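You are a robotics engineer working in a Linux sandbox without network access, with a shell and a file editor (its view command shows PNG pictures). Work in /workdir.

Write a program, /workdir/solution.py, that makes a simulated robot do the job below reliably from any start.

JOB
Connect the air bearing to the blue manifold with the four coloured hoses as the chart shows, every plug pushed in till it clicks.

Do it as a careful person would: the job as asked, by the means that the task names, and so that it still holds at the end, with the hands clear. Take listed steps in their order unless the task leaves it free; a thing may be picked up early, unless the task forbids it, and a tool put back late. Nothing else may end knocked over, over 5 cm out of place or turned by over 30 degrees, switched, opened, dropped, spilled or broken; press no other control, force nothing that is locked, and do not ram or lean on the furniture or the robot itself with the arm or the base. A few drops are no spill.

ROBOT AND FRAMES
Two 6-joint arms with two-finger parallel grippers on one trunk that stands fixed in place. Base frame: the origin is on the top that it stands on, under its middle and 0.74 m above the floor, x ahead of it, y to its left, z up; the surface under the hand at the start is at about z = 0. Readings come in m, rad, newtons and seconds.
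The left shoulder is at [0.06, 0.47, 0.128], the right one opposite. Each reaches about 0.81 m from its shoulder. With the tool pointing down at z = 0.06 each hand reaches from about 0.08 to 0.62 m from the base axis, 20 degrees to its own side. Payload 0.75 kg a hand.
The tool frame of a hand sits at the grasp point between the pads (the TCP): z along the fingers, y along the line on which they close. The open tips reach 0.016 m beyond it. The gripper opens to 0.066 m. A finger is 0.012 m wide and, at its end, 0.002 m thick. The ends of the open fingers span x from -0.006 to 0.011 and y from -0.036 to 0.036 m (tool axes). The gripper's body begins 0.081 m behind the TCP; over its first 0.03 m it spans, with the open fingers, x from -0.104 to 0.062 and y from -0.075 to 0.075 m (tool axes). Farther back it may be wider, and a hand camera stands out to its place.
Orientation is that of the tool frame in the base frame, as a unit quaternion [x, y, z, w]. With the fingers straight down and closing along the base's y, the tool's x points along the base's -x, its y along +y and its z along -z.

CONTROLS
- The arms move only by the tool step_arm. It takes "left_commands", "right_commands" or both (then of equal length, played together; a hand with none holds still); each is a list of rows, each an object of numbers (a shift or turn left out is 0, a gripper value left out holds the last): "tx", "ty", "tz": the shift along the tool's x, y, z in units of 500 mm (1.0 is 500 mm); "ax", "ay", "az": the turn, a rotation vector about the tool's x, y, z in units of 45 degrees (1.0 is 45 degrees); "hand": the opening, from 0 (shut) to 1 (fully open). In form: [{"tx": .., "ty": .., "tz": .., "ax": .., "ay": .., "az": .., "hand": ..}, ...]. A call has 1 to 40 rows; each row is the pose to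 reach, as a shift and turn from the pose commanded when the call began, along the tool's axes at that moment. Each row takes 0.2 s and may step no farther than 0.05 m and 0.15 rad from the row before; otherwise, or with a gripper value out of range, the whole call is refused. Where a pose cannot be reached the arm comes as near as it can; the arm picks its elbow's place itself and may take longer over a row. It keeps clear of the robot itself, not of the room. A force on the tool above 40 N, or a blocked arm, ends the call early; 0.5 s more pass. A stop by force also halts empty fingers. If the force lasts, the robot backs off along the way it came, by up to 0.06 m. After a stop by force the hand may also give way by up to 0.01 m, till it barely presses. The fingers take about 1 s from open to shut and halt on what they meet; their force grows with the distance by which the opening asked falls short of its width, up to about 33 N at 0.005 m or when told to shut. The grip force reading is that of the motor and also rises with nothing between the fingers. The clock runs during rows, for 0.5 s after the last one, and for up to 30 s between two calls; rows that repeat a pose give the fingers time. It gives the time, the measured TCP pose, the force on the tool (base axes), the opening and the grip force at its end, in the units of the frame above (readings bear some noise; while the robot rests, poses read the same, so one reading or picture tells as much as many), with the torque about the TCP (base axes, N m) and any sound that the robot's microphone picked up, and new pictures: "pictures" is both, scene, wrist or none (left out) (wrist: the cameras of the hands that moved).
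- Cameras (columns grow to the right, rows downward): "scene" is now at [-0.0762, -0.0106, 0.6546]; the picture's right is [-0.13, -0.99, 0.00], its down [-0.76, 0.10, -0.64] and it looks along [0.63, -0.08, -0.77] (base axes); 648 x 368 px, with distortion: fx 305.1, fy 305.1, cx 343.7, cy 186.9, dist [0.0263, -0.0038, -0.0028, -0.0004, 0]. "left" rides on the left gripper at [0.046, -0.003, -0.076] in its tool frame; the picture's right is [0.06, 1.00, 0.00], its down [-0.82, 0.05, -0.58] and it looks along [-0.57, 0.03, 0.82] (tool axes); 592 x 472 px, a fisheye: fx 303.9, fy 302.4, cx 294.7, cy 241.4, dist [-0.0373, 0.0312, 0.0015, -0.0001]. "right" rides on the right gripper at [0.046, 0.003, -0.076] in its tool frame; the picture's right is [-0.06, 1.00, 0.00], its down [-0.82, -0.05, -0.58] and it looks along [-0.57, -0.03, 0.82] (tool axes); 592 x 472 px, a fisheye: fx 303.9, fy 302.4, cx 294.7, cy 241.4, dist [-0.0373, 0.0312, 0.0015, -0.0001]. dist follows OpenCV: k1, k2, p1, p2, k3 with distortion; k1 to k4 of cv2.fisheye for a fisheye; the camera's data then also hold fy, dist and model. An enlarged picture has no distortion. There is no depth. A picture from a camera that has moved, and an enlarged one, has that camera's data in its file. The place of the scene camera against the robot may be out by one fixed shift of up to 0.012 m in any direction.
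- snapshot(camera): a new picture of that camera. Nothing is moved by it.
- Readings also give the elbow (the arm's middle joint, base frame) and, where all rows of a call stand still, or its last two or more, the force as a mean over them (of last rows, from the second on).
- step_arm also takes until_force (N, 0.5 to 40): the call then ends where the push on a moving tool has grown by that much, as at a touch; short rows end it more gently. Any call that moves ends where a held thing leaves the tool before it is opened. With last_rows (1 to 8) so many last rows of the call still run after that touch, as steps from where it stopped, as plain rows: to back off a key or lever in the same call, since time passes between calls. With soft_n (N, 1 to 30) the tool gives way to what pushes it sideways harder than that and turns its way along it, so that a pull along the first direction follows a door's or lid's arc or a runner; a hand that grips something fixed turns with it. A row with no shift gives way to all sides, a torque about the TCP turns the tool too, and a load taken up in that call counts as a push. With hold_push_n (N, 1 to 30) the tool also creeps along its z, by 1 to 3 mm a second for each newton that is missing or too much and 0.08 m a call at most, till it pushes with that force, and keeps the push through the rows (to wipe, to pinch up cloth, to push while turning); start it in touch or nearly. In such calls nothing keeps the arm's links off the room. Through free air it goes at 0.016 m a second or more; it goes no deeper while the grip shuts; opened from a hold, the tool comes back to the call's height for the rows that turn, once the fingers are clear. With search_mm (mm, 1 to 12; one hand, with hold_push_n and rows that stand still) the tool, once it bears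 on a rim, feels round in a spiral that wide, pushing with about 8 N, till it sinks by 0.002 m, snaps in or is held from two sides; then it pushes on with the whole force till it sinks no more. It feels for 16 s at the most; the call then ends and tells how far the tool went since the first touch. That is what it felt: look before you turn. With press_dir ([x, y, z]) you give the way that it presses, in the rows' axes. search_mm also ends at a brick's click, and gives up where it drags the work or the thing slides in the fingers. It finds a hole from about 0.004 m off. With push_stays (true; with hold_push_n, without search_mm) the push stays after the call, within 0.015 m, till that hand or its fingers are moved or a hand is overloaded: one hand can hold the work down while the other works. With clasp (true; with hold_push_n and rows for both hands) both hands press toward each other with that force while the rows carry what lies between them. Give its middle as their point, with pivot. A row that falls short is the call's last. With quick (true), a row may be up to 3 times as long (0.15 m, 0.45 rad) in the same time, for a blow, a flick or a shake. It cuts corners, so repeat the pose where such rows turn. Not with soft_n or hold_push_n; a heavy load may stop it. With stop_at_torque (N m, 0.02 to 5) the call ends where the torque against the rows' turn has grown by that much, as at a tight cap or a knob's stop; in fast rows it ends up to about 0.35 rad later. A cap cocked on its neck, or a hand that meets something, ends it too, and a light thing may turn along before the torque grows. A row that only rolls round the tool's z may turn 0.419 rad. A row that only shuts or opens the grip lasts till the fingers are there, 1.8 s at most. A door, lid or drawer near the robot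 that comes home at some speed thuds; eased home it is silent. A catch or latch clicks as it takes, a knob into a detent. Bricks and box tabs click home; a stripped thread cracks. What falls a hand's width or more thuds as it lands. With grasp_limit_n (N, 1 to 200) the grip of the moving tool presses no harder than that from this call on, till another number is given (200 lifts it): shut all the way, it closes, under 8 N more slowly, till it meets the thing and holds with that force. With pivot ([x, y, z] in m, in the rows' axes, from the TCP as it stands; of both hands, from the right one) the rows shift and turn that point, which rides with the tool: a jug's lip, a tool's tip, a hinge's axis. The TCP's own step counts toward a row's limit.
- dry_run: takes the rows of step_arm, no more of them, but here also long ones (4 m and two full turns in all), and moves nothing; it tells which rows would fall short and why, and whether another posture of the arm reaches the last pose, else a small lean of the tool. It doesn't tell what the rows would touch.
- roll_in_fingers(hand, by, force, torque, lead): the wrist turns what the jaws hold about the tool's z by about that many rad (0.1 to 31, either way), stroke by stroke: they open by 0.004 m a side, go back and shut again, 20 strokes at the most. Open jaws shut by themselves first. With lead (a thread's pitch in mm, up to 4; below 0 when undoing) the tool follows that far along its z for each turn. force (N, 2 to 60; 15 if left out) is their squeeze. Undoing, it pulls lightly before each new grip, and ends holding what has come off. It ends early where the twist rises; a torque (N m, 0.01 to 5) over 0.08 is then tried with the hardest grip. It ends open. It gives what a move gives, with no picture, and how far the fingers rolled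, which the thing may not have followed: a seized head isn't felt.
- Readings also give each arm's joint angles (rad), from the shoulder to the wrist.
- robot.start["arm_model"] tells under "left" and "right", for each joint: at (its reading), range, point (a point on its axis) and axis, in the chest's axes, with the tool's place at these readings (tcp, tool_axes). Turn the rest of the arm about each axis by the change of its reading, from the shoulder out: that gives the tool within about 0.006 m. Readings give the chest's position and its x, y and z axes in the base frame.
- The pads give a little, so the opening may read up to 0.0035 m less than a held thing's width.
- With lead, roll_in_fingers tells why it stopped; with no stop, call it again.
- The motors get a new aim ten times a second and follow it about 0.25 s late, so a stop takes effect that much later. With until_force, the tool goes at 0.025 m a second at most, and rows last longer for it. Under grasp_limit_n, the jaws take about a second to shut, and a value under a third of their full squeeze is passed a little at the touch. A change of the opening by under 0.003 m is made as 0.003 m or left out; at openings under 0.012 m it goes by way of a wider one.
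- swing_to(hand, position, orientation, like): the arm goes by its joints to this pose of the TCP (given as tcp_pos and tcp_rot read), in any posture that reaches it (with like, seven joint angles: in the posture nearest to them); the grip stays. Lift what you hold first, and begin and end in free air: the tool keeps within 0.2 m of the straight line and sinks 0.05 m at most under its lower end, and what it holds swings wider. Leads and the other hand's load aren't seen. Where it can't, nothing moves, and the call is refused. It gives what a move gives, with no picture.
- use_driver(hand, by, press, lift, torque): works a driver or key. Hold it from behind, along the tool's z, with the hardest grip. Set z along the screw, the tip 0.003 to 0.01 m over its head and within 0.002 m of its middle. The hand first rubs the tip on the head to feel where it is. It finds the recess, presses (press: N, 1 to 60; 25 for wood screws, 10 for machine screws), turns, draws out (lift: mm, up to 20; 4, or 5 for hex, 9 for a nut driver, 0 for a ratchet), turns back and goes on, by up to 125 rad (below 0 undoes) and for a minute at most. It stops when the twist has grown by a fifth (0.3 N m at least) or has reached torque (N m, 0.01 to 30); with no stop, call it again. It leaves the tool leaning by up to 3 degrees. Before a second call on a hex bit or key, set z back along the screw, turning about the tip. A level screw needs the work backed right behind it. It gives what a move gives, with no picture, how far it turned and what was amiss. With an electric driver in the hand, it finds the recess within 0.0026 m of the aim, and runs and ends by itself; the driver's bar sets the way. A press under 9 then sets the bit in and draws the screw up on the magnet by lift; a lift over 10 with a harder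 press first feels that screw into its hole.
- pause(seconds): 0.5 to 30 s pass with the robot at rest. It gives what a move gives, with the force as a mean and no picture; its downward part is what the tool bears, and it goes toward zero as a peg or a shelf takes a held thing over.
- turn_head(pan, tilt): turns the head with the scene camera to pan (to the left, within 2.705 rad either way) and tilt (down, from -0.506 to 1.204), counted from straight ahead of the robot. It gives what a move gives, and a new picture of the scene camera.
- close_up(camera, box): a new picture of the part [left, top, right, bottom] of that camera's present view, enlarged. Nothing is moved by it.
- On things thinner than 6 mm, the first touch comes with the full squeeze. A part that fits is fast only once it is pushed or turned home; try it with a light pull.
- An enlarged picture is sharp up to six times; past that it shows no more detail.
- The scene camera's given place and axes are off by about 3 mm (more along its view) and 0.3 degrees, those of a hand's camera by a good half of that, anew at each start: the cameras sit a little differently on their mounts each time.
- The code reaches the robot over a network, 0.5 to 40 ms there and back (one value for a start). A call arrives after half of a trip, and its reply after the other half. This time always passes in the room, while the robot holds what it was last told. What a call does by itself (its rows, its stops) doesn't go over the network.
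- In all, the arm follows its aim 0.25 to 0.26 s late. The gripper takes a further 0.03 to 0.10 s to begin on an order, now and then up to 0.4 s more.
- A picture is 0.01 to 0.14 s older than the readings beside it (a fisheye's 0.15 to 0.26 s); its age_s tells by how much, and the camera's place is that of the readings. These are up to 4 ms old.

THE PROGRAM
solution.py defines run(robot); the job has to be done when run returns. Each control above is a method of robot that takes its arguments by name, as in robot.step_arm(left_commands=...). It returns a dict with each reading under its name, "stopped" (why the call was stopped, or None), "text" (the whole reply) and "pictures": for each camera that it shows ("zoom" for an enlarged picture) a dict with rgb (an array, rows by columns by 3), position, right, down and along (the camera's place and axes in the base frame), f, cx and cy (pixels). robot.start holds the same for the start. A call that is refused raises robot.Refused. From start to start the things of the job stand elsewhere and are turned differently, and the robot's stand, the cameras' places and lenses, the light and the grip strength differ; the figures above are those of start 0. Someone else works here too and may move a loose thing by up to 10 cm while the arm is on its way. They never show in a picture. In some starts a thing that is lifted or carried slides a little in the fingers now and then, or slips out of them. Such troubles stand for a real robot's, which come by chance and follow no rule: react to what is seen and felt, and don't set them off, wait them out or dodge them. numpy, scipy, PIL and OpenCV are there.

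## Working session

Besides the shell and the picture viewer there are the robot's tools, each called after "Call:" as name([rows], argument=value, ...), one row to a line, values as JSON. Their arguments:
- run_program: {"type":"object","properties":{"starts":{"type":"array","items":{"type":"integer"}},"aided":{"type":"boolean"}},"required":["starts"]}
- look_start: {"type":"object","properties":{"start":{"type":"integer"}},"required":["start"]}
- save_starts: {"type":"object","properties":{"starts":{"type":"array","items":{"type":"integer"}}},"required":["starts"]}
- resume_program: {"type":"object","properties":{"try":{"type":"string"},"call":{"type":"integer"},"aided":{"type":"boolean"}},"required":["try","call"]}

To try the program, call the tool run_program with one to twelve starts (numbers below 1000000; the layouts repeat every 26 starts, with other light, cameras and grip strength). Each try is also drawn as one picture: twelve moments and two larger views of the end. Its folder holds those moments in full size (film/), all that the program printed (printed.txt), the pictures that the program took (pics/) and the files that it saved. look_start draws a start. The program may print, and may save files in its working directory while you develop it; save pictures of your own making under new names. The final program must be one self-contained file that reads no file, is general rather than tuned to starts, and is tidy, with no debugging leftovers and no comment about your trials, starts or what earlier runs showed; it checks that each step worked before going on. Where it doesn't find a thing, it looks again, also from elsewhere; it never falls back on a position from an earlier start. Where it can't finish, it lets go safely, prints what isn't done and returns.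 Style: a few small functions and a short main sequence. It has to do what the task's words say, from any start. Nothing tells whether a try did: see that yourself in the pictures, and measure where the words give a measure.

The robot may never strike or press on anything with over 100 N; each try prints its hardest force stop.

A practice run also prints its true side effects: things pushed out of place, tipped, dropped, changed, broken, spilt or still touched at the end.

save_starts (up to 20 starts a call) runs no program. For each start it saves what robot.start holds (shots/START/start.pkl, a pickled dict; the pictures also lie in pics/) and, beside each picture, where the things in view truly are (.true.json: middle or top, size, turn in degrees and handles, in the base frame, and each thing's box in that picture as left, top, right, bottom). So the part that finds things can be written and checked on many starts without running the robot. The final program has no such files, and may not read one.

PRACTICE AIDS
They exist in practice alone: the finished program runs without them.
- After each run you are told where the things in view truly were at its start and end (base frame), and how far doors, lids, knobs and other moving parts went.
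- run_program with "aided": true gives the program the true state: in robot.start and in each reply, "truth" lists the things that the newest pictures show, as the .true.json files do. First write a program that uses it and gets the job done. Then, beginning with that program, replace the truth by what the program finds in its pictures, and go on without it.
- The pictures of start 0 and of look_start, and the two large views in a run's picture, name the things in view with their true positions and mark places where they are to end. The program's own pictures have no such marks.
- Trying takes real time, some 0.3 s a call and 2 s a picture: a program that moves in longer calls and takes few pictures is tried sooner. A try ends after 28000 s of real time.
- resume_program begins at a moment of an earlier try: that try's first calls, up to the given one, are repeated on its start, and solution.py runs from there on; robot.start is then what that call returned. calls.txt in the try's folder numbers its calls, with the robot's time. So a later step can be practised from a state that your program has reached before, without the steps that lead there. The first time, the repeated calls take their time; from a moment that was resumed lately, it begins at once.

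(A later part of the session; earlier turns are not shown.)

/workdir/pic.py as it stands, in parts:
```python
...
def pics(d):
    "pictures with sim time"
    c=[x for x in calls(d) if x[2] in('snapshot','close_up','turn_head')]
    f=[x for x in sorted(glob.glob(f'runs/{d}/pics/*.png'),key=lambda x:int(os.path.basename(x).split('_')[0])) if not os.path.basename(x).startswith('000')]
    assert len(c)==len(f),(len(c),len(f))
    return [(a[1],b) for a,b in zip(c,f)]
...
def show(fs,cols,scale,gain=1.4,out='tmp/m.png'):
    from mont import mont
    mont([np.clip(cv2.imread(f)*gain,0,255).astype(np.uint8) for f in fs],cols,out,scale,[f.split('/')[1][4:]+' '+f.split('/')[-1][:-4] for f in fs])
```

```bash
cd /workdir && cat src/h_insert.py src/i_main.py exp/dbg.py plog.py pic.py mk.sh
```

```text
# ---------------------------------------------------------------- plugging in

class End:
    """One hand with its plug, steered to its socket by the hand's camera."""

    def __init__(self, rig, bench, hand, colour, plug):
        self.rig, self.hand, self.colour, self.plug = rig, hand, colour, plug
        self.socket = bench.socket(colour, hand)
        self.rings = np.array(sorted(bench.sockets.reshape(-1, 3), key=lambda ring: np.linalg.norm(ring - self.socket)))
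        self.error = bench.errors[hand]
        self.offset, self.axis, self.lead = 0.05 * UP, -UP, 0.0

    def over_socket(self, height, back=0):
        """The tool pose that puts the plug upright this high over the socket and this far short of it."""
        side = SIDES[self.hand]
        R = tool(-side * max(90, 22 - side * arm_azimuth(self.hand, self.socket)), LEAN)
        R = self.error.R @ turn_between(R @ self.plug.z, -UP) @ R
        return Pose(self.error(self.socket) + [0, side * back, height] - R @ self.plug(TIP * UP), R)

    def locate(self):
        """Find the sockets in the hand's camera, which is not quite where the readings put it."""
        view = self.rig.look(self.hand)
        guesses = [match_rings(view, self.rings, self.error.shifted(UP * higher)) for higher in (0, 0.012, -0.01)]
        error, quality = max((fit_rings(view, self.rings, guess) for guess in guesses + [self.error]), key=lambda fit: fit[1])
        if quality < 0.1:
            raise Setback(f"the {self.colour} plug's socket is not in view")
        self.error = error

    def look(self):
        """Measure where the plug's tip is from the socket, and how the plug leans."""
        view, pose = self.rig.look(self.hand, [150, 0, 440, 290]), self.rig.pose(self.hand)
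        if not self.rig.holds(self.hand):
            raise Setback(f"the {self.colour} plug has slipped out of the fingers")
        error, _ = fit_rings(view, self.rings, self.error)
        self.support = fit_rings(view, self.rings[:1], error, [0.0004])[1]
        if self.support > 0.22:
            self.error = error
        else:
            self.locate()
        sunk = SOCKET_Z - (self.error.inverse() @ pose @ self.plug)(TIP * UP)[2]
        hidden = (sunk + 0.0005) * (sunk > 0.002)
        plug, self.quality = track_plug(view, self.colour, pose @ self.plug, hidden=hidden)
        if self.quality < 0.45:
            plug, self.quality = max((plug, self.quality), fit_plug(view, self.colour, pose @ self.plug, hidden=hidden), key=lambda fit: fit[1])
        self.plug, plug = pose.inverse() @ plug, self.error.inverse() @ plug
        self.offset, self.axis = plug(TIP * UP) - self.socket, plug.z

    def aim(self):
        """Bring the tip nearer to the socket's mouth; it goes the last bit down only when it is right over the hole."""
        pose, height = self.rig.pose(self.hand), self.offset[2]
        goal = max(height / 2, 0.002)
        if np.linalg.norm(self.offset[:2]) < 0.0015 and height < 0.005:
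            goal = height - 0.003
        if height > 0.006:
            pose = pose.turned(turn_between(self.axis, -UP), pose(self.plug(TIP * UP)))
        self.rig.move({self.hand: pose.shifted(UP * goal - self.offset)}, step=0.005)

    def press(self, step, steer=0.7):
        """Push the plug a little deeper while leaning it back upright, as a cocked stem jams.

        The soft arm pushes straight down only when it is also led towards its shoulder; the lead is
        the part of the way that the arm takes up.
        """
        pose, outward = self.rig.pose(self.hand), heading(arm_azimuth(self.hand, self.socket))
        goal = pose.turned(turn_between(self.axis * [steer, steer, 1], -UP), pose(self.plug((TIP + 0.03) * UP)))
        self.rig.move({self.hand: goal.shifted(self.rig.force(self.hand) * [1e-4, 1e-4, 0] - step * (UP + 0.3 * outward))}, step=0.004)
        self.lead += step + (self.rig.pose(self.hand).p - pose.p)[2]

    def enter(self):
        """Set the stem into the socket as far as it goes with a light push."""
        for _ in range(3):
            self.rig.move({self.hand: self.over_socket(0.015)}, step=0.015)
            for _ in range(24):
                self.look()
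                if self.offset[2] < -0.008:
                    return
                if self.rig.force(self.hand)[2] > 18:
                    break
                if self.offset[2] < -0.002:
                    self.press(0.003)
                else:
                    self.aim()
            self.withdraw()
        raise Setback(f"the {self.colour} plug does not enter its socket")

    def withdraw(self):
        """Draw a plug that is not yet home straight out of its socket."""
        for _ in range(14):
            if self.offset[2] > 0.002 or not self.rig.holds(self.hand):
                return
            self.press(-0.004)
            self.look()
        raise Setback(f"the {self.colour} plug sticks in its socket")

    def push_home(self):
        """Push ever harder till the plug clicks, then take the load off; tells whether it clicked."""
        clicks = self.rig.clicks
        for _ in range(16):
            self.look()
            if self.rig.clicks > clicks:
                break
            self.press(0.004 if self.rig.force(self.hand)[2] < 27 else 0)
        self.press(-self.lead, steer=0)
        self.look()
        return self.rig.clicks > clicks

    def regrip(self):
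        """Take a new grip on the plug where it stands in its socket."""
        pose = self.rig.pose(self.hand)
        self.rig.grip(self.hand, 0.02)
        self.rig.move({self.hand: pose.shifted(pose(self.plug(-0.005 * UP)) - pose(0.004 * UP))}, step=0.004)
        take_hold(self.rig, self.hand, self.colour)
        self.plug, self.lead = held_plug(self.rig, self.hand, self.colour), 0.0

    def seat(self):
        for _ in range(3):
            if self.push_home():
                return
            self.regrip()
        raise Setback(f"the {self.colour} plug does not click")


def set_in(rig, bench, colour):
    """From one plug in hand to both stems standing in their sockets."""
    for _ in range(4):
        ends = [End(rig, bench, hand, colour, plug) for hand, plug in hold_both_ends(rig, colour).items()]
        try:
            for height in (0.21, 0.07, 0.035):
                rig.move({end.hand: end.over_socket(height, back=0.015) for end in ends}, step=0.025)
            for end in ends:
                end.locate()
                bench.errors[end.hand] = end.error
            rig.move({end.hand: end.over_socket(0.02) for end in ends}, step=0.015)
            for end in ends:
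                end.enter()
            return ends
        except Setback as setback:
            print(f"Trying again: {setback}.")
            for end in ends:
                end.withdraw()
            rise(rig, 0.28)
    raise Setback(f"the {colour} hose does not go in")


def release(rig):
    """Open both hands and draw them back from the sockets."""
    for hand in SIDES:
        rig.grip(hand, 0.026)
    rig.move({hand: rig.pose(hand) @ Pose(-0.05 * UP) for hand in SIDES}, step=0.015)
    rig.move({hand: rig.pose(hand).shifted(mirrored(hand, 0, 0.08, 0.1)) for hand in SIDES})


# ---------------------------------------------------------------- the job

def run(robot):
    rig, todo = Rig(robot), list(COLOURS)
    try:
        park(rig)
        bench = survey(rig)
        for setbacks in range(8):
            try:
                while todo:
                    colour, plug = choose_plug(rig, bench, todo, setbacks)
                    pick_up(rig, colour, plug)
                    for end in set_in(rig, bench, colour):
                        end.seat()
                    todo.remove(colour)
                    release(rig)
                    park(rig)
                return
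            except Setback as setback:
                print(f"Starting over: {setback}.")
                put_down(rig, bench)
                park(rig)
    except (Setback, robot.Refused) as reason:
        print(f"Giving up: {reason}.")
    print("Not connected:", ", ".join(todo))


import time as _time, builtins as _b
_log=open('log.txt','w')
LOUD=[False]
def print(*a):
    _b.print(*a,file=_log,flush=True)
    if LOUD[0]: _b.print(*a)
np.set_printoptions(precision=3, suppress=True, linewidth=220)
_call = Rig.call
_n = [0]
def _dbg_call(self, control, **a):
    t = _time.time()
    try:
        r = _call(self, control, **a)
    except Exception as e:
        print('   !! refused', control, e); raise
    if control in ('step_arm','swing_to','pause','turn_head'): _n[0] += 1
    ex = [l for l in r['text'].split('\n') if not l.startswith(('left_', 'right_', 'time_s', 'chest', 'head pan','taken')) and 'times; it has' not in l and 'joints allow' not in l and 'stops so far' not in l and l.strip()]
    if ex: print('   >>', control, [e[:200] for e in ex])
    return r
Rig.call = _dbg_call
_move = Rig.move
VERBOSE = [True]
def _dbg_move(self, goals, *a, **k):
    r = _move(self, goals, *a, **k)
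    for h, g in goals.items():
        p = self.pose(h)
        if VERBOSE[0]: print(f"t={r['time_s']} {h[0]} {p.p} err {np.round((p.p-g.p)*1000,1)} {np.degrees(np.linalg.norm(Rotation.from_matrix(p.R@g.R.T).as_rotvec())):.1f}° F {r[h+'_ft_force']} op {r[h+'_opening']} q {np.round(np.array(r[h+'_joint angles'])[4:],2)}")
    return r
Rig.move = _dbg_move
def truth(rig, c='red'):
    return [(t['centre'], t.get('tilt'), t.get('yaw')) for t in rig.state.get('truth', []) if c + ' hose plug' in t['name']]
def _wrap(name, fmt, owner=None, kw=False):
    g = globals(); f = getattr(owner, name) if owner else g[name]
    def w(*a, **k):
        r = f(*a, **k); print('   ', name, fmt(r, *a)); return r
    setattr(owner, name, w) if owner else g.__setitem__(name, w)
_wrap('fit_plug', lambda r, v, *a: f'{r[0].p} {r[0].z} q {r[1]:.2f}')
_wrap('held_plug', lambda r, rig, h, c: f'{h} p {np.round(r.p*1000,1)} z {r.z} lean {angle(r.z,UP):.0f} above {r.p[0]/r.z[0]*1000:.1f} ok {well_held(r)}')
_wrap('look', lambda r, e: f'{e.hand} off {np.round(e.offset*1000,1)} tilt {np.round(np.degrees(e.axis[:2]),1)} q {np.round([e.quality,e.support],2)} E {np.round(np.degrees(Rotation.from_matrix(e.error.R).as_rotvec()),1)} lean {angle(e.plug.z,UP):.0f} p {np.round(e.plug.p*1000,1)}', End)
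_wrap('grip', lambda r, rig, h, o: f"{h} {rig.state[h+'_opening']} {rig.state[h+'_finger_force']}", Rig)
_wrap('loose_plugs', lambda r, *a: [(c, p.p[:2].round(3).tolist(), round(azimuth(p.z))) for c, p in r])
_print=print
def print(*a):
    _print(*a)
    if a and isinstance(a[0],str) and a[0].startswith(('Trying','Starting','Giving','Not conn','Looking')) and not LOUD[0]: _b.print(f't={_T[0]:.0f}',*a)
_T=[0]
_call2=Rig.call
def _c(self,*a,**k):
    r=_call2(self,*a,**k); _T[0]=self.state['time_s']; return r
Rig.call=_c
_pu=pick_up
def pick_up(rig,colour,plug):
    print('=====',colour); return _pu(rig,colour,plug)
_wrap('survey', lambda b, rig: f'{b.plan} {b.chart} {b.sockets[:,0].tolist()}')

_wrap('press', lambda r, e, st, **k: f'{e.hand} step {st*1000:.0f} lead {e.lead*1000:.0f} F {e.rig.force(e.hand)}', End)
_wrap('regrip', lambda r, e: e.hand, End)

_wrap('locate', lambda r, e: f'{e.hand} {np.round((e.error(e.socket)-e.socket)*1000)}', End)
_wrap('shake_out', lambda r, rig, h: h)
_wrap('find_plug', lambda r, v, c, g, w: f'{r.p} {r.z} moved {np.round((r.p-g.p)*1000)}')
_P=[0]
_call3=Rig.call
def _c3(self,control,**k):
    r=_call3(self,control,**k)
    if control in ('snapshot','close_up','turn_head'): _print(f'pic {_P[0]} {k.get("camera")}'); _P[0]+=1
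    return r
Rig.call=_c3
import sys,re,glob,os
def folder(a): return a if a.startswith('runs/') else 'runs/'+a
def nums(s): return [float(x) for x in re.findall(r'-?\d+\.?\d*(?:e-?\d+)?',s)]
def show(d,only=None):
    L=open(folder(d)+'/log.txt').read().split('\n'); out=[]; cur=None; col=None; t=''; P=0
    for l in L:
        m=re.match(r't=(\S+)',l)
        if m: t=m[1]; continue
        if l.startswith('====='): col=l.split()[1]; cur=None; out.append(f'\n{l} t={t}') if not only or col in only else 0; continue
        if only and col not in only: continue
        w=l.split()
        if w[:1]==['pic']: P=w[1]; continue
        if w[:1]==['locate']: out.append(f' LOC{w[1][0]}{nums(l)}'.replace('.0','').replace(', ',',')); continue
        if not w or w[0] in ('fit_plug','grip','loose_plugs','survey','find_plug'): continue
        if w[0]=='look':
            n=nums(l)
            if cur!=w[1]: out.append(f'\n {w[1][0]} t={t} E({n[7]:.0f},{n[8]:.0f},{n[9]:.0f}):'); cur=w[1]
            out.append(f' ({n[0]:.0f},{n[1]:.0f},{n[2]:.0f}|{n[3]:.0f},{n[4]:.0f}|{n[5]*10:.0f},{n[6]*10:.0f})'); continue
        if w[0]=='press': n=nums(l); out.append(f' F{n[4]:.0f}'); continue
        if w[0]=='held_plug':
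            n=nums(l); 
            if cur!='h': out.append('\n held:'); cur='h'
            out.append(f' {w[1][0]}[L{n[6]:.0f} a{n[7]:.0f} r{n[4]*57:.0f} z{n[2]:.0f}{"" if w[-1]=="True" else " NO"}]'); continue
        if 'snap' in l and 'stopped' not in l: out.append(' SNAP'); continue
        cur=None; out.append(f'\nt={t} p{P} '+re.sub(r'\s+',' ',l)[:170])
    print(''.join(out))
show(sys.argv[1],sys.argv[2:])
import glob,re,sys,os,cv2,numpy as np,json
def calls(d): return [(int(l.split()[0]),float(l.split()[1]),l.split()[3]) for l in open(f'runs/{d}/calls.txt') if l[0].isdigit()]
def pics(d):
    "pictures with sim time"
    c=[x for x in calls(d) if x[2] in('snapshot','close_up','turn_head')]
    f=[x for x in sorted(glob.glob(f'runs/{d}/pics/*.png'),key=lambda x:int(os.path.basename(x).split('_')[0])) if not os.path.basename(x).startswith('000')]
    assert len(c)==len(f),(len(c),len(f))
    return [(a[1],b) for a,b in zip(c,f)]
def before(d,t,k=1,kind=''):
    return [f for tt,f in pics(d) if tt<=t+0.5 and re.search(kind,f)][-k:]
def show(fs,cols,scale,gain=1.4,out='tmp/m.png'):
    from mont import mont
    mont([np.clip(cv2.imread(f)*gain,0,255).astype(np.uint8) for f in fs],cols,out,scale,[f.split('/')[1][4:]+' '+f.split('/')[-1][:-4] for f in fs])
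#!/bin/bash
cd /workdir && cat src/*.py exp/dbg.py "$@" > solution.py && python3 -c "import ast;ast.parse(open('solution.py').read())"
```

Call:
run_program(starts=[0,1,2,3,4,6,8,18])

```text
start 0: the program ran to its end; ended at 629 s after 684 calls; force stops 0; side effects: none; picture: runs/031_start0/film.png
truly, at the start (base frame, m): blue test hose middle [0.381, 0.255, 0.006]; blue hose plug middle [0.427, 0.173, 0.008], turned 36.0 degrees; blue hose plug middle [0.459, 0.204, 0.008], turned 37.0 degrees; yellow test hose middle [0.245, -0.347, 0.004]; yellow hose plug middle [0.189, -0.268, 0.008], turned -167.0 degrees; yellow hose plug middle [0.251, -0.25, 0.008], turned 20.0 degrees; red test hose middle [0.312, 0.272, 0.006]; red hose plug middle [0.251, 0.196, 0.008], turned 161.0 degrees; red hose plug middle [0.317, 0.174, 0.008], turned 164.0 degrees; green test hose middle [0.389, -0.305, 0.004]; green hose plug middle [0.372, -0.209, 0.008], turned 161.0 degrees; green hose plug middle [0.436, -0.22, 0.008], turned 163.0 degrees; hose chart middle [0.617, -0.01, 0.133], turned -88.0 degrees
truly, at the end (base frame, m): blue test hose middle [0.398, 0.017, 0.106]; blue hose plug middle [0.341, -0.035, 0.046], turned 135.0 degrees; blue hose plug middle [0.383, 0.085, 0.046], turned -77.0 degrees; yellow test hose middle [0.291, 0.031, 0.131]; yellow hose plug middle [0.341, 0.085, 0.046], turned 158.0 degrees; yellow hose plug middle [0.257, -0.035, 0.046], turned 174.0 degrees; red test hose middle [0.34, 0.028, 0.131]; red hose plug middle [0.383, -0.035, 0.046], turned 20.0 degrees; red hose plug middle [0.299, 0.085, 0.046], turned -3.0 degrees; green test hose middle [0.275, 0.023, 0.133]; green hose plug middle [0.257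, 0.085, 0.046], turned 161.0 degrees; green hose plug middle [0.299, -0.035, 0.046], turned -162.0 degrees
t=60 Trying again: the fingers missed the red plug.
t=312 Trying again: the blue plug is not where it was expected.
t=337 Trying again: the blue plug is not where it was expected.
t=362 Trying again: the blue plug is not where it was expected.
t=534 Trying again: the fingers missed the green plug.

start 1: the program ran to its end; ended at 553 s after 625 calls; force stops 0; side effects: none; picture: runs/031_start1/film.png
truly, at the start (base frame, m): blue test hose middle [0.467, 0.248, 0.004]; blue hose plug middle [0.402, 0.181, 0.008], turned 146.0 degrees; blue hose plug middle [0.457, 0.15, 0.008], turned 150.0 degrees; yellow test hose middle [0.288, -0.36, 0.004]; yellow hose plug middle [0.292, -0.263, 0.008], turned 155.0 degrees; yellow hose plug middle [0.351, -0.287, 0.008], turned -17.0 degrees; red test hose middle [0.151, 0.172, 0.004]; red hose plug middle [0.15, 0.076, 0.008], turned 19.0 degrees; red hose plug middle [0.21, 0.096, 0.008], turned -163.0 degrees; green test hose middle [0.476, -0.362, 0.004]; green hose plug middle [0.45, -0.268, 0.008], turned 172.0 degrees; green hose plug middle [0.514, -0.273, 0.008], turned 169.0 degrees; hose chart middle [0.635, 0.073, 0.133], turned -80.0 degrees
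truly, at the end (base frame, m): blue test hose middle [0.418, 0.027, 0.134]; blue hose plug middle [0.433, 0.085, 0.047], turned -174.0 degrees; blue hose plug middle [0.391, -0.035, 0.046], turned 162.0 degrees; yellow test hose middle [0.342, 0.031, 0.131]; yellow hose plug middle [0.391, 0.085, 0.046], turned 154.0 degrees; yellow hose plug middle [0.307, -0.035, 0.046], turned 158.0 degrees; red test hose middle [0.396, 0.029, 0.13]; red hose plug middle [0.433, -0.035, 0.046], turned 21.0 degrees; red hose plug middle [0.349, 0.085, 0.046], turned -5.0 degrees; green test hose middle [0.322, 0.026, 0.133]; green hose plug middle [0.307, 0.085, 0.046], turned 156.0 degrees; green hose plug middle [0.349, -0.035, 0.046], turned -178.0 degrees
t=61 Trying again: the fingers missed the red plug.
t=459 Trying again: the fingers missed the green plug.

start 2: the program ran to its end; ended at 584 s after 647 calls; force stops 0; side effects: none; picture: runs/031_start2/film.png
truly, at the start (base frame, m): blue test hose middle [0.482, 0.216, 0.004]; blue hose plug middle [0.439, 0.129, 0.008], turned 160.0 degrees; blue hose plug middle [0.503, 0.121, 0.008], turned 172.0 degrees; yellow test hose middle [0.29, -0.441, 0.004]; yellow hose plug middle [0.221, -0.373, 0.008], turned -157.0 degrees; yellow hose plug middle [0.279, -0.345, 0.008], turned 31.0 degrees; red test hose middle [0.25, 0.221, 0.004]; red hose plug middle [0.234, 0.126, 0.008], turned 10.0 degrees; red hose plug middle [0.297, 0.136, 0.008], turned -172.0 degrees; green test hose middle [0.376, -0.436, 0.004]; green hose plug middle [0.352, -0.342, 0.008], turned 171.0 degrees; green hose plug middle [0.416, -0.347, 0.008], turned 168.0 degrees; hose chart middle [0.64, -0.221,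 0.133], turned -89.0 degrees
truly, at the end (base frame, m): blue test hose middle [0.409, -0.074, 0.133]; blue hose plug middle [0.391, -0.135, 0.046], turned 22.0 degrees; blue hose plug middle [0.433, -0.015, 0.046], turned 1.0 degrees; yellow test hose middle [0.343, -0.071, 0.131]; yellow hose plug middle [0.391, -0.015, 0.046], turned 160.0 degrees; yellow hose plug middle [0.307, -0.135, 0.046], turned 149.0 degrees; red test hose middle [0.387, -0.076, 0.131]; red hose plug middle [0.433, -0.135, 0.046], turned 17.0 degrees; red hose plug middle [0.349, -0.015, 0.046], turned 6.0 degrees; green test hose middle [0.331, -0.076, 0.134]; green hose plug middle [0.349, -0.135, 0.046], turned 16.0 degrees; green hose plug middle [0.307, -0.015, 0.046], turned 26.0 degrees
t=82 Trying again: the fingers missed the red plug.
t=352 Trying again: the fingers missed the blue plug.

start 3: the program ran to its end; ended at 688 s after 715 calls; force stops 0; side effects: none; picture: runs/031_start3/film.png
truly, at the start (base frame, m): blue test hose middle [0.378, 0.299, 0.004]; blue hose plug middle [0.334, 0.213, 0.008], turned 160.0 degrees; blue hose plug middle [0.398, 0.204, 0.008], turned 171.0 degrees; yellow test hose middle [0.287, -0.353, 0.004]; yellow hose plug middle [0.256, -0.262, 0.008], turned 177.0 degrees; yellow hose plug middle [0.32, -0.262, 0.008], turned 4.0 degrees; red test hose middle [0.182, 0.305, 0.004]; red hose plug middle [0.203, 0.21, 0.008], turned 33.0 degrees; red hose plug middle [0.257, 0.244, 0.008], turned -150.0 degrees; green test hose middle [0.416, -0.349, 0.004]; green hose plug middle [0.367, -0.266, 0.008], turned -173.0 degrees; green hose plug middle [0.43, -0.254, 0.008], turned -176.0 degrees; hose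 chart middle [0.58, 0.006, 0.133], turned -85.0 degrees
truly, at the end (base frame, m): blue test hose middle [0.377, 0.02, 0.131]; blue hose plug middle [0.383, 0.085, 0.046], turned 138.0 degrees; blue hose plug middle [0.341, -0.035, 0.046], turned 150.0 degrees; yellow test hose middle [0.305, 0.026, 0.132]; yellow hose plug middle [0.257, -0.035, 0.047], turned -2.0 degrees; yellow hose plug middle [0.341, 0.085, 0.046], turned 19.0 degrees; red test hose middle [0.345, 0.026, 0.131]; red hose plug middle [0.383, -0.035, 0.046], turned 27.0 degrees; red hose plug middle [0.299, 0.085, 0.046], turned -20.0 degrees; green test hose middle [0.27, 0.023, 0.133]; green hose plug middle [0.257, 0.085, 0.046], turned 167.0 degrees; green hose plug middle [0.299, -0.035, 0.046], turned 167.0 degrees
t=62 Trying again: the fingers missed the red plug.
t=352 Trying again: the fingers missed the blue plug.
t=384 Trying again: the fingers missed the blue plug.
t=416 Trying again: the fingers missed the blue plug.
t=449 Trying again: the fingers missed the blue plug.

start 4: the program ran to its end; ended at 782 s after 809 calls; force stops 0; side effects: none; picture: runs/031_start4/film.png
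truly, at the start (base frame, m): blue test hose middle [0.457, 0.324, 0.004]; blue hose plug middle [0.436, 0.23, 0.008], turned 174.0 degrees; blue hose plug middle [0.5, 0.237, 0.008], turned -175.0 degrees; yellow test hose middle [0.278, -0.213, 0.004]; yellow hose plug middle [0.199, -0.157, 0.008], turned -148.0 degrees; yellow hose plug middle [0.25, -0.12, 0.008], turned 8.0 degrees; red test hose middle [0.234, 0.327, 0.004]; red hose plug middle [0.161, 0.265, 0.008], turned -30.0 degrees; red hose plug middle [0.216, 0.232, 0.008], turned 148.0 degrees; green test hose middle [0.499, -0.292, 0.004]; green hose plug middle [0.424, -0.231, 0.008], turned -152.0 degrees; green hose plug middle [0.478, -0.198, 0.008], turned -155.0 degrees; hose chart middle [0.65, 0.021, 0.133], turned -86.0 degrees
truly, at the end (base frame, m): blue test hose middle [0.426, 0.068, 0.131]; blue hose plug middle [0.433, 0.135, 0.046], turned 128.0 degrees; blue hose plug middle [0.391, 0.015, 0.046], turned 143.0 degrees; yellow test hose middle [0.341, 0.08, 0.131]; yellow hose plug middle [0.391, 0.135, 0.046], turned 157.0 degrees; yellow hose plug middle [0.307, 0.015, 0.046], turned 150.0 degrees; red test hose middle [0.397, 0.078, 0.13]; red hose plug middle [0.433, 0.015, 0.046], turned 28.0 degrees; red hose plug middle [0.349, 0.135, 0.046], turned -18.0 degrees; green test hose middle [0.333, 0.075, 0.133]; green hose plug middle [0.349, 0.015, 0.046], turned 12.0 degrees; green hose plug middle [0.307, 0.135, 0.046], turned 21.0 degrees
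t=60 Trying again: the fingers missed the red plug.
t=310 Trying again: the fingers missed the blue plug.
t=341 Trying again: the fingers missed the blue plug.
t=429 Trying again: the fingers missed the blue plug.
t=460 Trying again: the fingers missed the blue plug.
t=514 Starting over: the blue plugs do not come to sit well in the fingers.
t=531 Starting over: the blue plug is not where it was expected.
t=541 Starting over: the blue plug is not where it was expected.
t=551 Starting over: the blue plug is not where it was expected.
t=561 Starting over: the blue plug is not where it was expected.

start 6: the program ran to its end; ended at 655 s after 686 calls; force stops 0; side effects: none; picture: runs/031_start6/film.png
truly, at the start (base frame, m): blue test hose middle [0.324, 0.336, 0.004]; blue hose plug middle [0.33, 0.239, 0.008], turned -170.0 degrees; blue hose plug middle [0.389, 0.264, 0.008], turned -158.0 degrees; yellow test hose middle [0.123, -0.248, 0.004]; yellow hose plug middle [0.129, -0.152, 0.008], turned 154.0 degrees; yellow hose plug middle [0.189, -0.176, 0.008], turned -19.0 degrees; red test hose middle [0.133, 0.291, 0.004]; red hose plug middle [0.137, 0.194, 0.008], turned 22.0 degrees; red hose plug middle [0.196, 0.218, 0.008], turned -160.0 degrees; green test hose middle [0.435, -0.363, 0.004]; green hose plug middle [0.422, -0.267, 0.008], turned 165.0 degrees; green hose plug middle [0.485, -0.28, 0.008], turned 162.0 degrees; hose chart middle [0.568, 0.005, 0.133], turned -83.0 degrees
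truly, at the end (base frame, m): blue test hose middle [0.374, 0.019, 0.132]; blue hose plug middle [0.383, 0.085, 0.046], turned 125.0 degrees; blue hose plug middle [0.341, -0.035, 0.046], turned 148.0 degrees; yellow test hose middle [0.293, 0.029, 0.131]; yellow hose plug middle [0.341, 0.085, 0.046], turned 149.0 degrees; yellow hose plug middle [0.257, -0.035, 0.046], turned 161.0 degrees; red test hose middle [0.346, 0.027, 0.131]; red hose plug middle [0.383, -0.035, 0.046], turned 26.0 degrees; red hose plug middle [0.299, 0.085, 0.046], turned -20.0 degrees; green test hose middle [0.277, 0.025, 0.133]; green hose plug middle [0.257, 0.085, 0.046], turned 157.0 degrees; green hose plug middle [0.299, -0.035, 0.046], turned -161.0 degrees
t=61 Trying again: the fingers missed the red plug.
t=356 Trying again: the fingers missed the blue plug.
t=388 Trying again: the fingers missed the blue plug.
t=571 Trying again: the fingers missed the green plug.

start 8: the program ran to its end; ended at 551 s after 596 calls; force stops 2, the hardest at 53 N; side effects: ab green a is still touched; ab green b is still touched; picture: runs/031_start8/film.png
truly, at the start (base frame, m): blue test hose middle [0.369, 0.256, 0.004]; blue hose plug middle [0.3, 0.188, 0.008], turned 142.0 degrees; blue hose plug middle [0.358, 0.16, 0.008], turned 153.0 degrees; yellow test hose middle [0.115, -0.3, 0.004]; yellow hose plug middle [0.081, -0.21, 0.008], turned 178.0 degrees; yellow hose plug middle [0.144, -0.208, 0.008], turned 6.0 degrees; red test hose middle [0.22, 0.053, 0.027]; red hose plug middle [0.128, 0.029, 0.008], turned -37.0 degrees; red hose plug middle [0.18, -0.013, 0.008], turned -28.0 degrees; green test hose middle [0.349, -0.361, 0.004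]; green hose plug middle [0.32, -0.268, 0.008], turned 174.0 degrees; green hose plug middle [0.384, -0.27, 0.008], turned 171.0 degrees; hose chart middle [0.529, -0.03, 0.133], turned -92.0 degrees
truly, at the end (base frame, m): blue test hose middle [0.305, -0.023, 0.134]; blue hose plug middle [0.291, -0.085, 0.047], turned 25.0 degrees; blue hose plug middle [0.333, 0.035, 0.046], turned 20.0 degrees; yellow test hose middle [0.246, -0.024, 0.132]; yellow hose plug middle [0.291, 0.035, 0.046], turned 141.0 degrees; yellow hose plug middle [0.207, -0.085, 0.047], turned 164.0 degrees; red test hose middle [0.255, -0.037, 0.078]; red hose plug middle [0.249, 0.035, 0.046], turned 157.0 degrees; red hose plug middle [0.333, -0.085, 0.046], turned 108.0 degrees; green test hose middle [0.224, -0.026, 0.135]; green hose plug middle [0.207, 0.035, 0.047], turned 146.0 degrees; green hose plug middle [0.249, -0.085, 0.048], turned 178.0 degrees; hose chart middle [0.529, -0.03, 0.133], turned -92.0 degrees
t=32 Trying again: the red plug is not where it was expected.
t=53 Trying again: the red plug is not where it was expected.
t=433 Trying again: the fingers missed the green plug.
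t=464 Trying again: the fingers missed the green plug.
t=550 Starting over: a move was stopped (stopped in row 2 (right hand): the force on the tool passed its limit at 47 N (the readings are from after the stop); the commanded pose is now the measured one).
t=551 Giving up: a move was stopped (stopped in row 3 (right hand): the force on the tool passed its limit at 53 N (the readings are from after the stop); the commanded pose is now the measured one).
t=551 Not connected: green

start 18: the program ran to its end; ended at 886 s after 901 calls; force stops 0; side effects: none; picture: runs/031_start18/film.png
truly, at the start (base frame, m): blue test hose middle [0.298, 0.245, 0.004]; blue hose plug middle [0.329, 0.15, 0.008], turned -145.0 degrees; blue hose plug middle [0.388, 0.203, 0.008], turned -136.0 degrees; yellow test hose middle [0.232, -0.392, 0.004]; yellow hose plug middle [0.187, -0.306, 0.008], turned -175.0 degrees; yellow hose plug middle [0.251, -0.297, 0.008], turned 12.0 degrees; red test hose middle [0.216, 0.306, 0.009]; red hose plug middle [0.193, 0.226, 0.01], turned -169.0 degrees; red hose plug middle [0.219, 0.217, 0.008], turned 177.0 degrees; green test hose middle [0.474, -0.33, 0.004]; green hose plug middle [0.437, -0.24, 0.008], turned 180.0 degrees; green hose plug middle [0.501, -0.237, 0.008], turned 176.0 degrees; hose chart middle [0.586, 0.092, 0.133], turned -98.0 degrees
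truly, at the end (base frame, m): blue test hose middle [0.369, 0.021, 0.133]; blue hose plug middle [0.383, 0.085, 0.046], turned 166.0 degrees; blue hose plug middle [0.341, -0.035, 0.046], turned 163.0 degrees; yellow test hose middle [0.276, 0.032, 0.123]; yellow hose plug middle [0.341, 0.085, 0.046], turned -129.0 degrees; yellow hose plug middle [0.257, -0.035, 0.046], turned -146.0 degrees; red test hose middle [0.337, 0.023, 0.131]; red hose plug middle [0.383, -0.035, 0.046], turned -21.0 degrees; red hose plug middle [0.299, 0.085, 0.046], turned -17.0 degrees; green test hose middle [0.286, 0.03, 0.133]; green hose plug middle [0.299, -0.035, 0.046], turned 31.0 degrees; green hose plug middle [0.257, 0.085, 0.046], turned 23.0 degrees
t=174 Trying again: the fingers missed the yellow plug.
t=206 Trying again: the fingers missed the yellow plug.
t=238 Trying again: the fingers missed the yellow plug.
t=269 Trying again: the fingers missed the yellow plug.
t=380 Starting over: a move was stopped (stopped in row 8 (right hand): the held thing left the tool; the commanded pose is now the measured one).
t=701 Trying again: the fingers missed the green plug.
t=733 Trying again: the fingers missed the green plug.
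t=784 Trying again: the fingers missed the green plug.
```

```bash
cd /workdir && python3 plog.py 031_start8 green; python3 plog.py 031_start0 red; sed -n '/===== red/,/Trying/p' runs/031_start0/log.txt | tail -32
```

```text
===== green t=376.6
 held: r[L86 a1 r1 z10 NO] l[L50 a5 r1 z5] r[L90 a1 r0 z10 NO] l[L64 a7 r-1 z3 NO]
t=429.9 p203 Trying again: the fingers missed the green plug.
t=449.5 p203  shake_out left
 held: l[L50 a5 r1 z6]
t=461.5 p210 Trying again: the fingers missed the green plug.
t=481.8 p210  shake_out left
 held: l[L50 a6 r1 z5] l[L49 a8 r1 z4] r[L47 a7 r5 z4] LOCl[-7,2,-1] LOCr[-9,2,-9]
 l t=502.3 E(1,-1,-4): (0,1,14|-0,1|7,6) (2,-4,12|1,-0|7,7) (-1,-0,6|0,-0|8,6) (0,1,2|0,0|8,6) (0,-1,-2|0,-2|8,6) (0,-1,-3|0,-2|8,5) F3 (-0,-1,-4|-0,-2|8,4) F6 (-0,-1,-5|0,-1|8,6) F4 (-0,-0,-8|0,-1|8,6)
 r t=512.3 E(-3,-0,3): (-2,-4,11|-0,0|6,5) (-0,-1,6|-0,-2|6,6) (3,4,8|1,1|6,6) (1,1,4|0,-0|6,6) (0,-2,1|0,-1|6,5) (-1,-1,0|0,-1|7,7) (-1,-1,-2|0,-1|6,5) F3 (-0,1,-3|0,2|6,5) F6 (-0,1,-5|-0,2|6,4) F6 (-0,1,-6|-0,1|7,6) F5 (-0,1,-10|0,2|7,4)
 l t=523.4 E(0,-0,-4): (0,-1,-10|0,-2|8,7) F8 (0,-1,-10|0,-1|8,5) F12 (0,-1,-11|-0,-1|8,5) F15 (0,-0,-12|-0,0|8,4) F19 (0,-0,-12|-0,1|8,4) F21 (0,-1,-12|-0,1|8,6) SNAP F18 LOCl[-8,-1,2] (0,1,-16|0,4|7,2) F-3 (-0,2,-16|-0,6|7,4)
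 r t=533.6 E(-4,0,4): (-0,2,-10|0,5|7,3) F15 (-0,1,-11|-0,-0|6,5) F16 (-0,1,-11|-1,-1|6,4) F17 (-0,1,-11|0,-1|7,4) F20 (-0,1,-11|1,-2|7,4) F21 (-0,2,-11|1,0|7,4) F26 (-0,1,-12|1,0|6,4) F29 (-0,2,-12|1,0|7,4) F24 (-0,0,-14|0,-2|6,2) F32 (-0,0,-14|0,-0|5,2) F30 (-0,0,-14|1,0|6,3) F24 (-0,0,-14|0,1|5,3) F32 LOCr[-11,6,-6] (-0,1,-14|-0,2|5,2)
t=548.4 p262  >> step_arm ['stopped in row 2 (right hand): the force on the tool passed its limit at 47 N (the readings are from after the stop); the commanded pose is now the measure
t=548.4 p262 Starting over: a move was stopped (stopped in row 2 (right hand): the force on the tool passed its limit at 47 N (the readings are from after the stop); the commanded pos
t=548.4 p262  >> step_arm ['stopped in row 3 (right hand): the force on the tool passed its limit at 53 N (the readings are from after the stop); the commanded pose is now the measure
t=548.4 p262 Giving up: a move was stopped (stopped in row 3 (right hand): the force on the tool passed its limit at 53 N (the readings are from after the stop); the commanded pose is
t=548.4 p262 Not connected: green

===== red t=2.7
 held: l[L89 a0 r-1 z10 NO] l[L98 a1 r-1 z8 NO] r[L48 a7 r-6 z6] r[L47 a8 r-6 z6]
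t=56.8 p22 Trying again: the fingers missed the red plug.
t=77.3 p22  shake_out right
 held: r[L48 a8 r-5 z6] l[L48 a9 r3 z6] r[L49 a8 r-5 z6] LOCl[1,6,5] LOCr[5,8,9]
 l t=97.8 E(-1,-0,1): (-2,-1,16|-2,-0|5,5) (0,-0,8|-0,0|5,4) (-0,0,4|0,0|5,4) (-1,1,1|0,1|5,4) (-0,-1,-2|0,-2|6,4) (-0,-2,-3|0,-2|6,4) F4 (0,-1,-5|-1,-1|5,4) F9 (0,-1,-6|-1,-2|6,3) F6 (-0,-2,-10|0,-2|5,4)
 r t=108.0 E(3,3,-2): (-3,1,14|-1,0|7,6) (-0,3,10|0,1|7,7) (0,1,7|0,0|8,7) (1,-1,3|-0,-1|7,6) (1,-2,0|-0,-2|8,6) (0,-0,0|-0,-1|7,6) (0,2,-2|-0,2|7,5) (0,1,-2|-0,1|8,6) F-0 (-0,0,-3|-0,1|8,5) F2 (-0,0,-3|-0,-0|8,6) F4 (0,0,-4|0,0|8,7) F7 (0,1,-5|1,1|8,6) F7 (0,1,-5|0,1|8,6) F5 (-0,0,-9|-0,1|8,4)
 l t=122.6 E(-1,-0,1): (0,-1,-10|1,0|5,3) F10 (0,-1,-11|0,1|5,3) F12 (0,-2,-11|0,0|5,3) F16 (0,-1,-12|0,-0|6,4) F18 (0,-2,-12|0,0|6,4) SNAP F17 LOCl[2,8,4] (0,1,-16|0,3|5,2) F2 LOCl[2,8,4] (0,2,-16|-0,6|4,2)
 r t=131.5 E(3,3,-2): (0,1,-10|-0,2|8,4) F8 (0,1,-11|-0,1|8,6) F11 (0,1,-11|0,0|8,6) F14 (0,1,-11|-0,-0|8,4) F16 (0,1,-11|-0,-0|8,4) F20 (0,1,-11|-1,-0|8,4) F18 (0,1,-12|-1,-0|7,3) SNAP F15 (0,0,-16|-0,0|6,2) F-5 (0,-1,-16|0,-1|7,3)
pic 16 right
    fit_plug [ 0.248 -0.097  0.37 ] [ 0.114 -0.591 -0.799] q 0.72
    fit_plug [ 0.248 -0.098  0.373] [ 0.01  -0.99  -0.143] q 0.37
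    held_plug right p [ 6.2 -2.   6.5] z [ 0.729 -0.101  0.677] lean 47 above 8.5 ok True
t=48.3 r [ 0.249 -0.089  0.371] err [-1.2  0.6  1.5] 0.4° F [2.8, 5.5, 9.5] op 0.0142 q [ 0.09  2.02 -0.46]
t=48.3 l [0.253 0.103 0.269] err [-1.2  2.6 -6.2] 0.9° F [1.0, -1.6, -6.5] op 0.066 q [ 1.39  0.78 -1.66]
pic 17 left
    fit_plug [ 0.232 -0.026  0.233] [ 0.039 -0.237 -0.971] q 0.63
    find_plug [ 0.232 -0.026  0.233] [ 0.039 -0.237 -0.971] moved [-18.  -6.  18.]
t=52.4 l [0.23  0.027 0.245] err [-0.7  2.8  6.3] 0.9° F [-4.4, 7.7, -2.6] op 0.066 q [ 1.26  0.34 -1.73]
pic 18 left
    fit_plug [ 0.232 -0.019  0.228] [ 0.023 -0.228 -0.973] q 0.61
    find_plug [ 0.232 -0.019  0.228] [ 0.023 -0.228 -0.973] moved [ 1.  7. -5.]
t=53.5 l [ 0.233 -0.003  0.234] err [ 1.2 -0.1  0. ] 0.3° F [-3.3, 8.3, -0.8] op 0.066 q [ 1.22  0.31 -1.66]
pic 19 left
    fit_plug [ 0.231 -0.018  0.227] [ 0.015 -0.256 -0.967] q 0.58
    find_plug [ 0.231 -0.018  0.227] [ 0.015 -0.256 -0.967] moved [-1.  1. -1.]
t=54.6 l [ 0.23  -0.013  0.233] err [-0.9  0.1  0.4] 0.2° F [-3.1, 9.3, -1.2] op 0.066 q [ 1.19  0.29 -1.62]
pic 20 left
    fit_plug [ 0.234 -0.024  0.225] [ 0.027 -0.191 -0.981] q 0.40
    find_plug [ 0.234 -0.024  0.225] [ 0.027 -0.191 -0.981] moved [ 2. -6. -2.]
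t=55.7 l [ 0.233 -0.02   0.231] err [-0.5 -0.4  0.1] 0.3° F [-5.4, 6.8, -0.3] op 0.066 q [ 1.19  0.3  -1.62]
pic 21 left
    fit_plug [ 0.238 -0.038  0.225] [ 0.023 -0.219 -0.975] q 0.74
    find_plug [ 0.238 -0.038  0.225] [ 0.023 -0.219 -0.975] moved [  4. -14.   0.]
t=56.8 l [ 0.239 -0.032  0.23 ] err [ 1.2  1.4 -0.3] 0.3° F [-3.6, 9.6, -1.2] op 0.066 q [ 1.19  0.29 -1.61]
pic 22 left
    fit_plug [ 0.245 -0.055  0.227] [ 0.017 -0.215 -0.976] q 0.77
    find_plug [ 0.245 -0.055  0.227] [ 0.017 -0.215 -0.976] moved [  6. -17.   2.]
    grip left 0.0 24.9
    grip left 0.03 0.0
Trying again: the fingers missed the red plug.
```

```bash
cd /workdir && python3 -c "
from pic import *
P=pics('031_start0'); show([P[i][1] for i in (17,18,19,20,21,22)],3,0.8)
"; grep -n "missed" -B26 runs/031_start3/log.txt | grep -E "find_plug|^[0-9]+-t=|pic|missed" | sed -n 1,75p | cut -c1-150
```

```text
72-t=50.2 l [0.244 0.105 0.268] err [ 0.8  3.  -3.1] 0.8° F [1.7, -1.9, -6.2] op 0.0659 q [ 1.39  0.76 -1.66]
73-pic 16 left
75-    find_plug [ 0.231 -0.021  0.21 ] [ 0.024 -0.207 -0.978] moved [-19.  -1.  -5.]
76-t=54.3 l [0.226 0.029 0.221] err [-4.4  0.7  5.9] 0.9° F [-3.0, 8.0, 0.1] op 0.0659 q [ 1.34  0.3  -1.8 ]
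77-pic 17 left
79-    find_plug [ 0.23  -0.015  0.214] [ 0.022 -0.235 -0.972] moved [-1.  6.  5.]
80-t=55.5 l [0.231 0.001 0.22 ] err [ 0.7  0.  -0.5] 0.2° F [-4.4, 7.5, -1.6] op 0.0659 q [ 1.4   0.3  -1.85]
81-pic 18 left
83-    find_plug [ 0.23  -0.016  0.215] [ 0.018 -0.253 -0.967] moved [-0. -1.  0.]
84-t=56.6 l [ 0.229 -0.012  0.22 ] err [-0.3 -0.3 -0.1] 0.3° F [-3.1, 8.2, -0.6] op 0.0659 q [ 1.35  0.29 -1.79]
85-pic 19 left
87-    find_plug [ 0.231 -0.019  0.214] [ 0.027 -0.191 -0.981] moved [ 1. -3. -1.]
88-t=57.7 l [ 0.231 -0.015  0.22 ] err [ 1.1 -0.4  0.9] 0.3° F [-3.9, 9.5, -0.8] op 0.0659 q [ 1.35  0.29 -1.78]
89-pic 20 left
91-    find_plug [ 0.234 -0.03   0.216] [ 0.035 -0.23  -0.973] moved [  3. -11.   3.]
92-t=58.9 l [ 0.233 -0.026  0.221] err [-0.4  0.  -0.6] 0.5° F [-4.4, 9.4, 0.2] op 0.0659 q [ 1.35  0.28 -1.78]
93-pic 21 left
95-    find_plug [ 0.237 -0.041  0.218] [ 0.032 -0.219 -0.975] moved [  4. -11.   2.]
98:Trying again: the fingers missed the red plug.
679-t=340.6 l [0.255 0.104 0.267] err [-0.2  2.5 -5.1] 0.8° F [0.0, -2.6, -6.5] op 0.0659 q [ 1.39  0.78 -1.67]
680-pic 164 left
682-    find_plug [ 0.273 -0.011  0.216] [ 0.082 -0.236 -0.968] moved [23.  9.  1.]
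683-t=344.7 l [0.273 0.04  0.231] err [-0.3  1.1  9.3] 0.7° F [-5.9, 7.3, -1.9] op 0.0659 q [ 1.31  0.75 -1.48]
684-pic 165 left
686-    find_plug [ 0.272 -0.01   0.218] [ 0.089 -0.228 -0.97 ] moved [-2.  1.  2.]
687-t=345.8 l [0.272 0.004 0.224] err [ 0.4 -2.3  0.2] 0.2° F [-5.6, 6.1, -1.8] op 0.0659 q [ 1.29  0.69 -1.42]
688-pic 166 left
690-    find_plug [ 0.272 -0.009  0.219] [ 0.086 -0.232 -0.969] moved [0. 0. 1.]
691-t=346.9 l [ 0.273 -0.003  0.224] err [ 0.5  1.5 -0.3] 0.0° F [-5.5, 7.2, -0.7] op 0.0659 q [ 1.27  0.68 -1.4 ]
692-pic 167 left
694-    find_plug [ 0.271 -0.012  0.218] [ 0.103 -0.21  -0.972] moved [-1. -3. -0.]
695-t=348.1 l [ 0.273 -0.007  0.224] err [ 1.2  0.6 -0.2] 0.2° F [-4.4, 8.6, -0.8] op 0.0659 q [ 1.27  0.68 -1.39]
696-pic 168 left
698-    find_plug [ 0.271 -0.019  0.219] [ 0.1   -0.231 -0.968] moved [-1. -7.  1.]
699-t=349.2 l [ 0.27  -0.014  0.225] err [-0.3 -0.2 -0.1] 0.0° F [-4.5, 8.8, -0.9] op 0.0659 q [ 1.26  0.66 -1.38]
700-pic 169 left
702-    find_plug [ 0.269 -0.028  0.221] [ 0.109 -0.208 -0.972] moved [ -1. -10.   2.]
705:Trying again: the fingers missed the blue plug.
719-t=372.2 l [0.25  0.111 0.285] err [0.8 0.5 7.6] 1.0° F [-1.0, 0.2, 3.5] op 0.0659 q [ 1.35  0.79 -1.63]
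720-pic 171 left
722-    find_plug [ 0.278 -0.019  0.202] [ 0.049 -0.246 -0.968] moved [ 28.   1. -13.]
723-t=376.6 l [0.278 0.032 0.204] err [-0.7  2.1 -3.7] 0.6° F [-5.2, 7.5, -0.5] op 0.0659 q [ 1.38  0.75 -1.53]
724-pic 172 left
726-    find_plug [ 0.273 -0.014  0.205] [ 0.053 -0.255 -0.965] moved [-5.  6.  3.]
727-t=377.7 l [0.272 0.001 0.21 ] err [-1.  -2.1 -0.2] 0.4° F [-4.0, 7.9, -0.3] op 0.0659 q [ 1.39  0.7  -1.5 ]
728-pic 173 left
730-    find_plug [ 0.274 -0.014  0.206] [ 0.054 -0.265 -0.963] moved [ 1. -0.  1.]
731-t=378.8 l [ 0.275 -0.008  0.212] err [0.6 0.6 0.2] 0.5° F [-4.3, 8.5, -0.4] op 0.0659 q [ 1.38  0.69 -1.48]
732-pic 174 left
734-    find_plug [ 0.272 -0.018  0.206] [ 0.041 -0.223 -0.974] moved [-2. -4. -0.]
735-t=380.0 l [ 0.273 -0.012  0.211] err [ 0.3  0.7 -0.5] 0.2° F [-3.6, 6.5, 0.7] op 0.0659 q [ 1.38  0.67 -1.48]
736-pic 175 left
738-    find_plug [ 0.269 -0.028  0.207] [ 0.048 -0.249 -0.967] moved [ -3. -10.   1.]
739-t=381.1 l [ 0.27  -0.022  0.212] err [ 0.8  1.  -0.6] 0.3° F [-5.2, 8.7, -0.4] op 0.0659 q [ 1.37  0.67 -1.46]
740-pic 176 left
742-    find_plug [ 0.264 -0.04   0.21 ] [ 0.047 -0.219 -0.975] moved [ -4. -12.   3.]
745:Trying again: the fingers missed the blue plug.
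759-t=404.4 l [0.242 0.107 0.276] err [1.4 1.5 6.4] 0.7° F [0.4, 2.0, 4.2] op 0.0659 q [ 1.38  0.75 -1.66]
760-pic 178 left
762-    find_plug [ 0.28  -0.024  0.197] [ 0.014 -0.258 -0.966] moved [ 30.  -4. -18.]
763-t=408.7 l [0.279 0.026 0.198] err [-2.   1.  -4.4] 0.5° F [-5.0, 7.0, 0.0] op 0.0659 q [ 1.42  0.76 -1.55]
764-pic 179 left
766-    find_plug [ 0.275 -0.019  0.199] [ 0.018 -0.27  -0.963] moved [-5.  5.  2.]
767-t=409.8 l [ 0.274 -0.003  0.206] err [-1.  -0.4  1.3] 0.4° F [-5.3, 8.2, 0.2] op 0.0659 q [ 1.43  0.72 -1.51]
768-pic 180 left
770-    find_plug [ 0.276 -0.019  0.2  ] [ 0.016 -0.26  -0.966] moved [1. 0. 1.]
771-t=411.0 l [ 0.278 -0.015  0.204] err [ 1.5 -0.  -1.7] 0.2° F [-5.1, 7.5, 0.9] op 0.0659 q [ 1.43  0.7  -1.5 ]
772-pic 181 left
774-    find_plug [ 0.274 -0.022  0.198] [ 0.018 -0.225 -0.974] moved [-1. -3. -2.]
775-t=412.1 l [ 0.276 -0.018  0.203] err [ 1.6 -0.2  0.3] 0.6° F [-3.0, 6.0, 0.9] op 0.0659 q [ 1.43  0.68 -1.5 ]
776-pic 182 left
778-    find_plug [ 0.271 -0.03   0.199] [ 0.024 -0.248 -0.968] moved [-3. -8.  1.]
779-t=413.2 l [ 0.271 -0.025  0.206] err [-1.   0.5  1.3] 0.3° F [-6.0, 8.6, -1.1] op 0.0659 q [ 1.42  0.68 -1.48]
780-pic 183 left
782-    find_plug [ 0.267 -0.039  0.202] [ 0.037 -0.229 -0.973] moved [-4. -9.  3.]
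```

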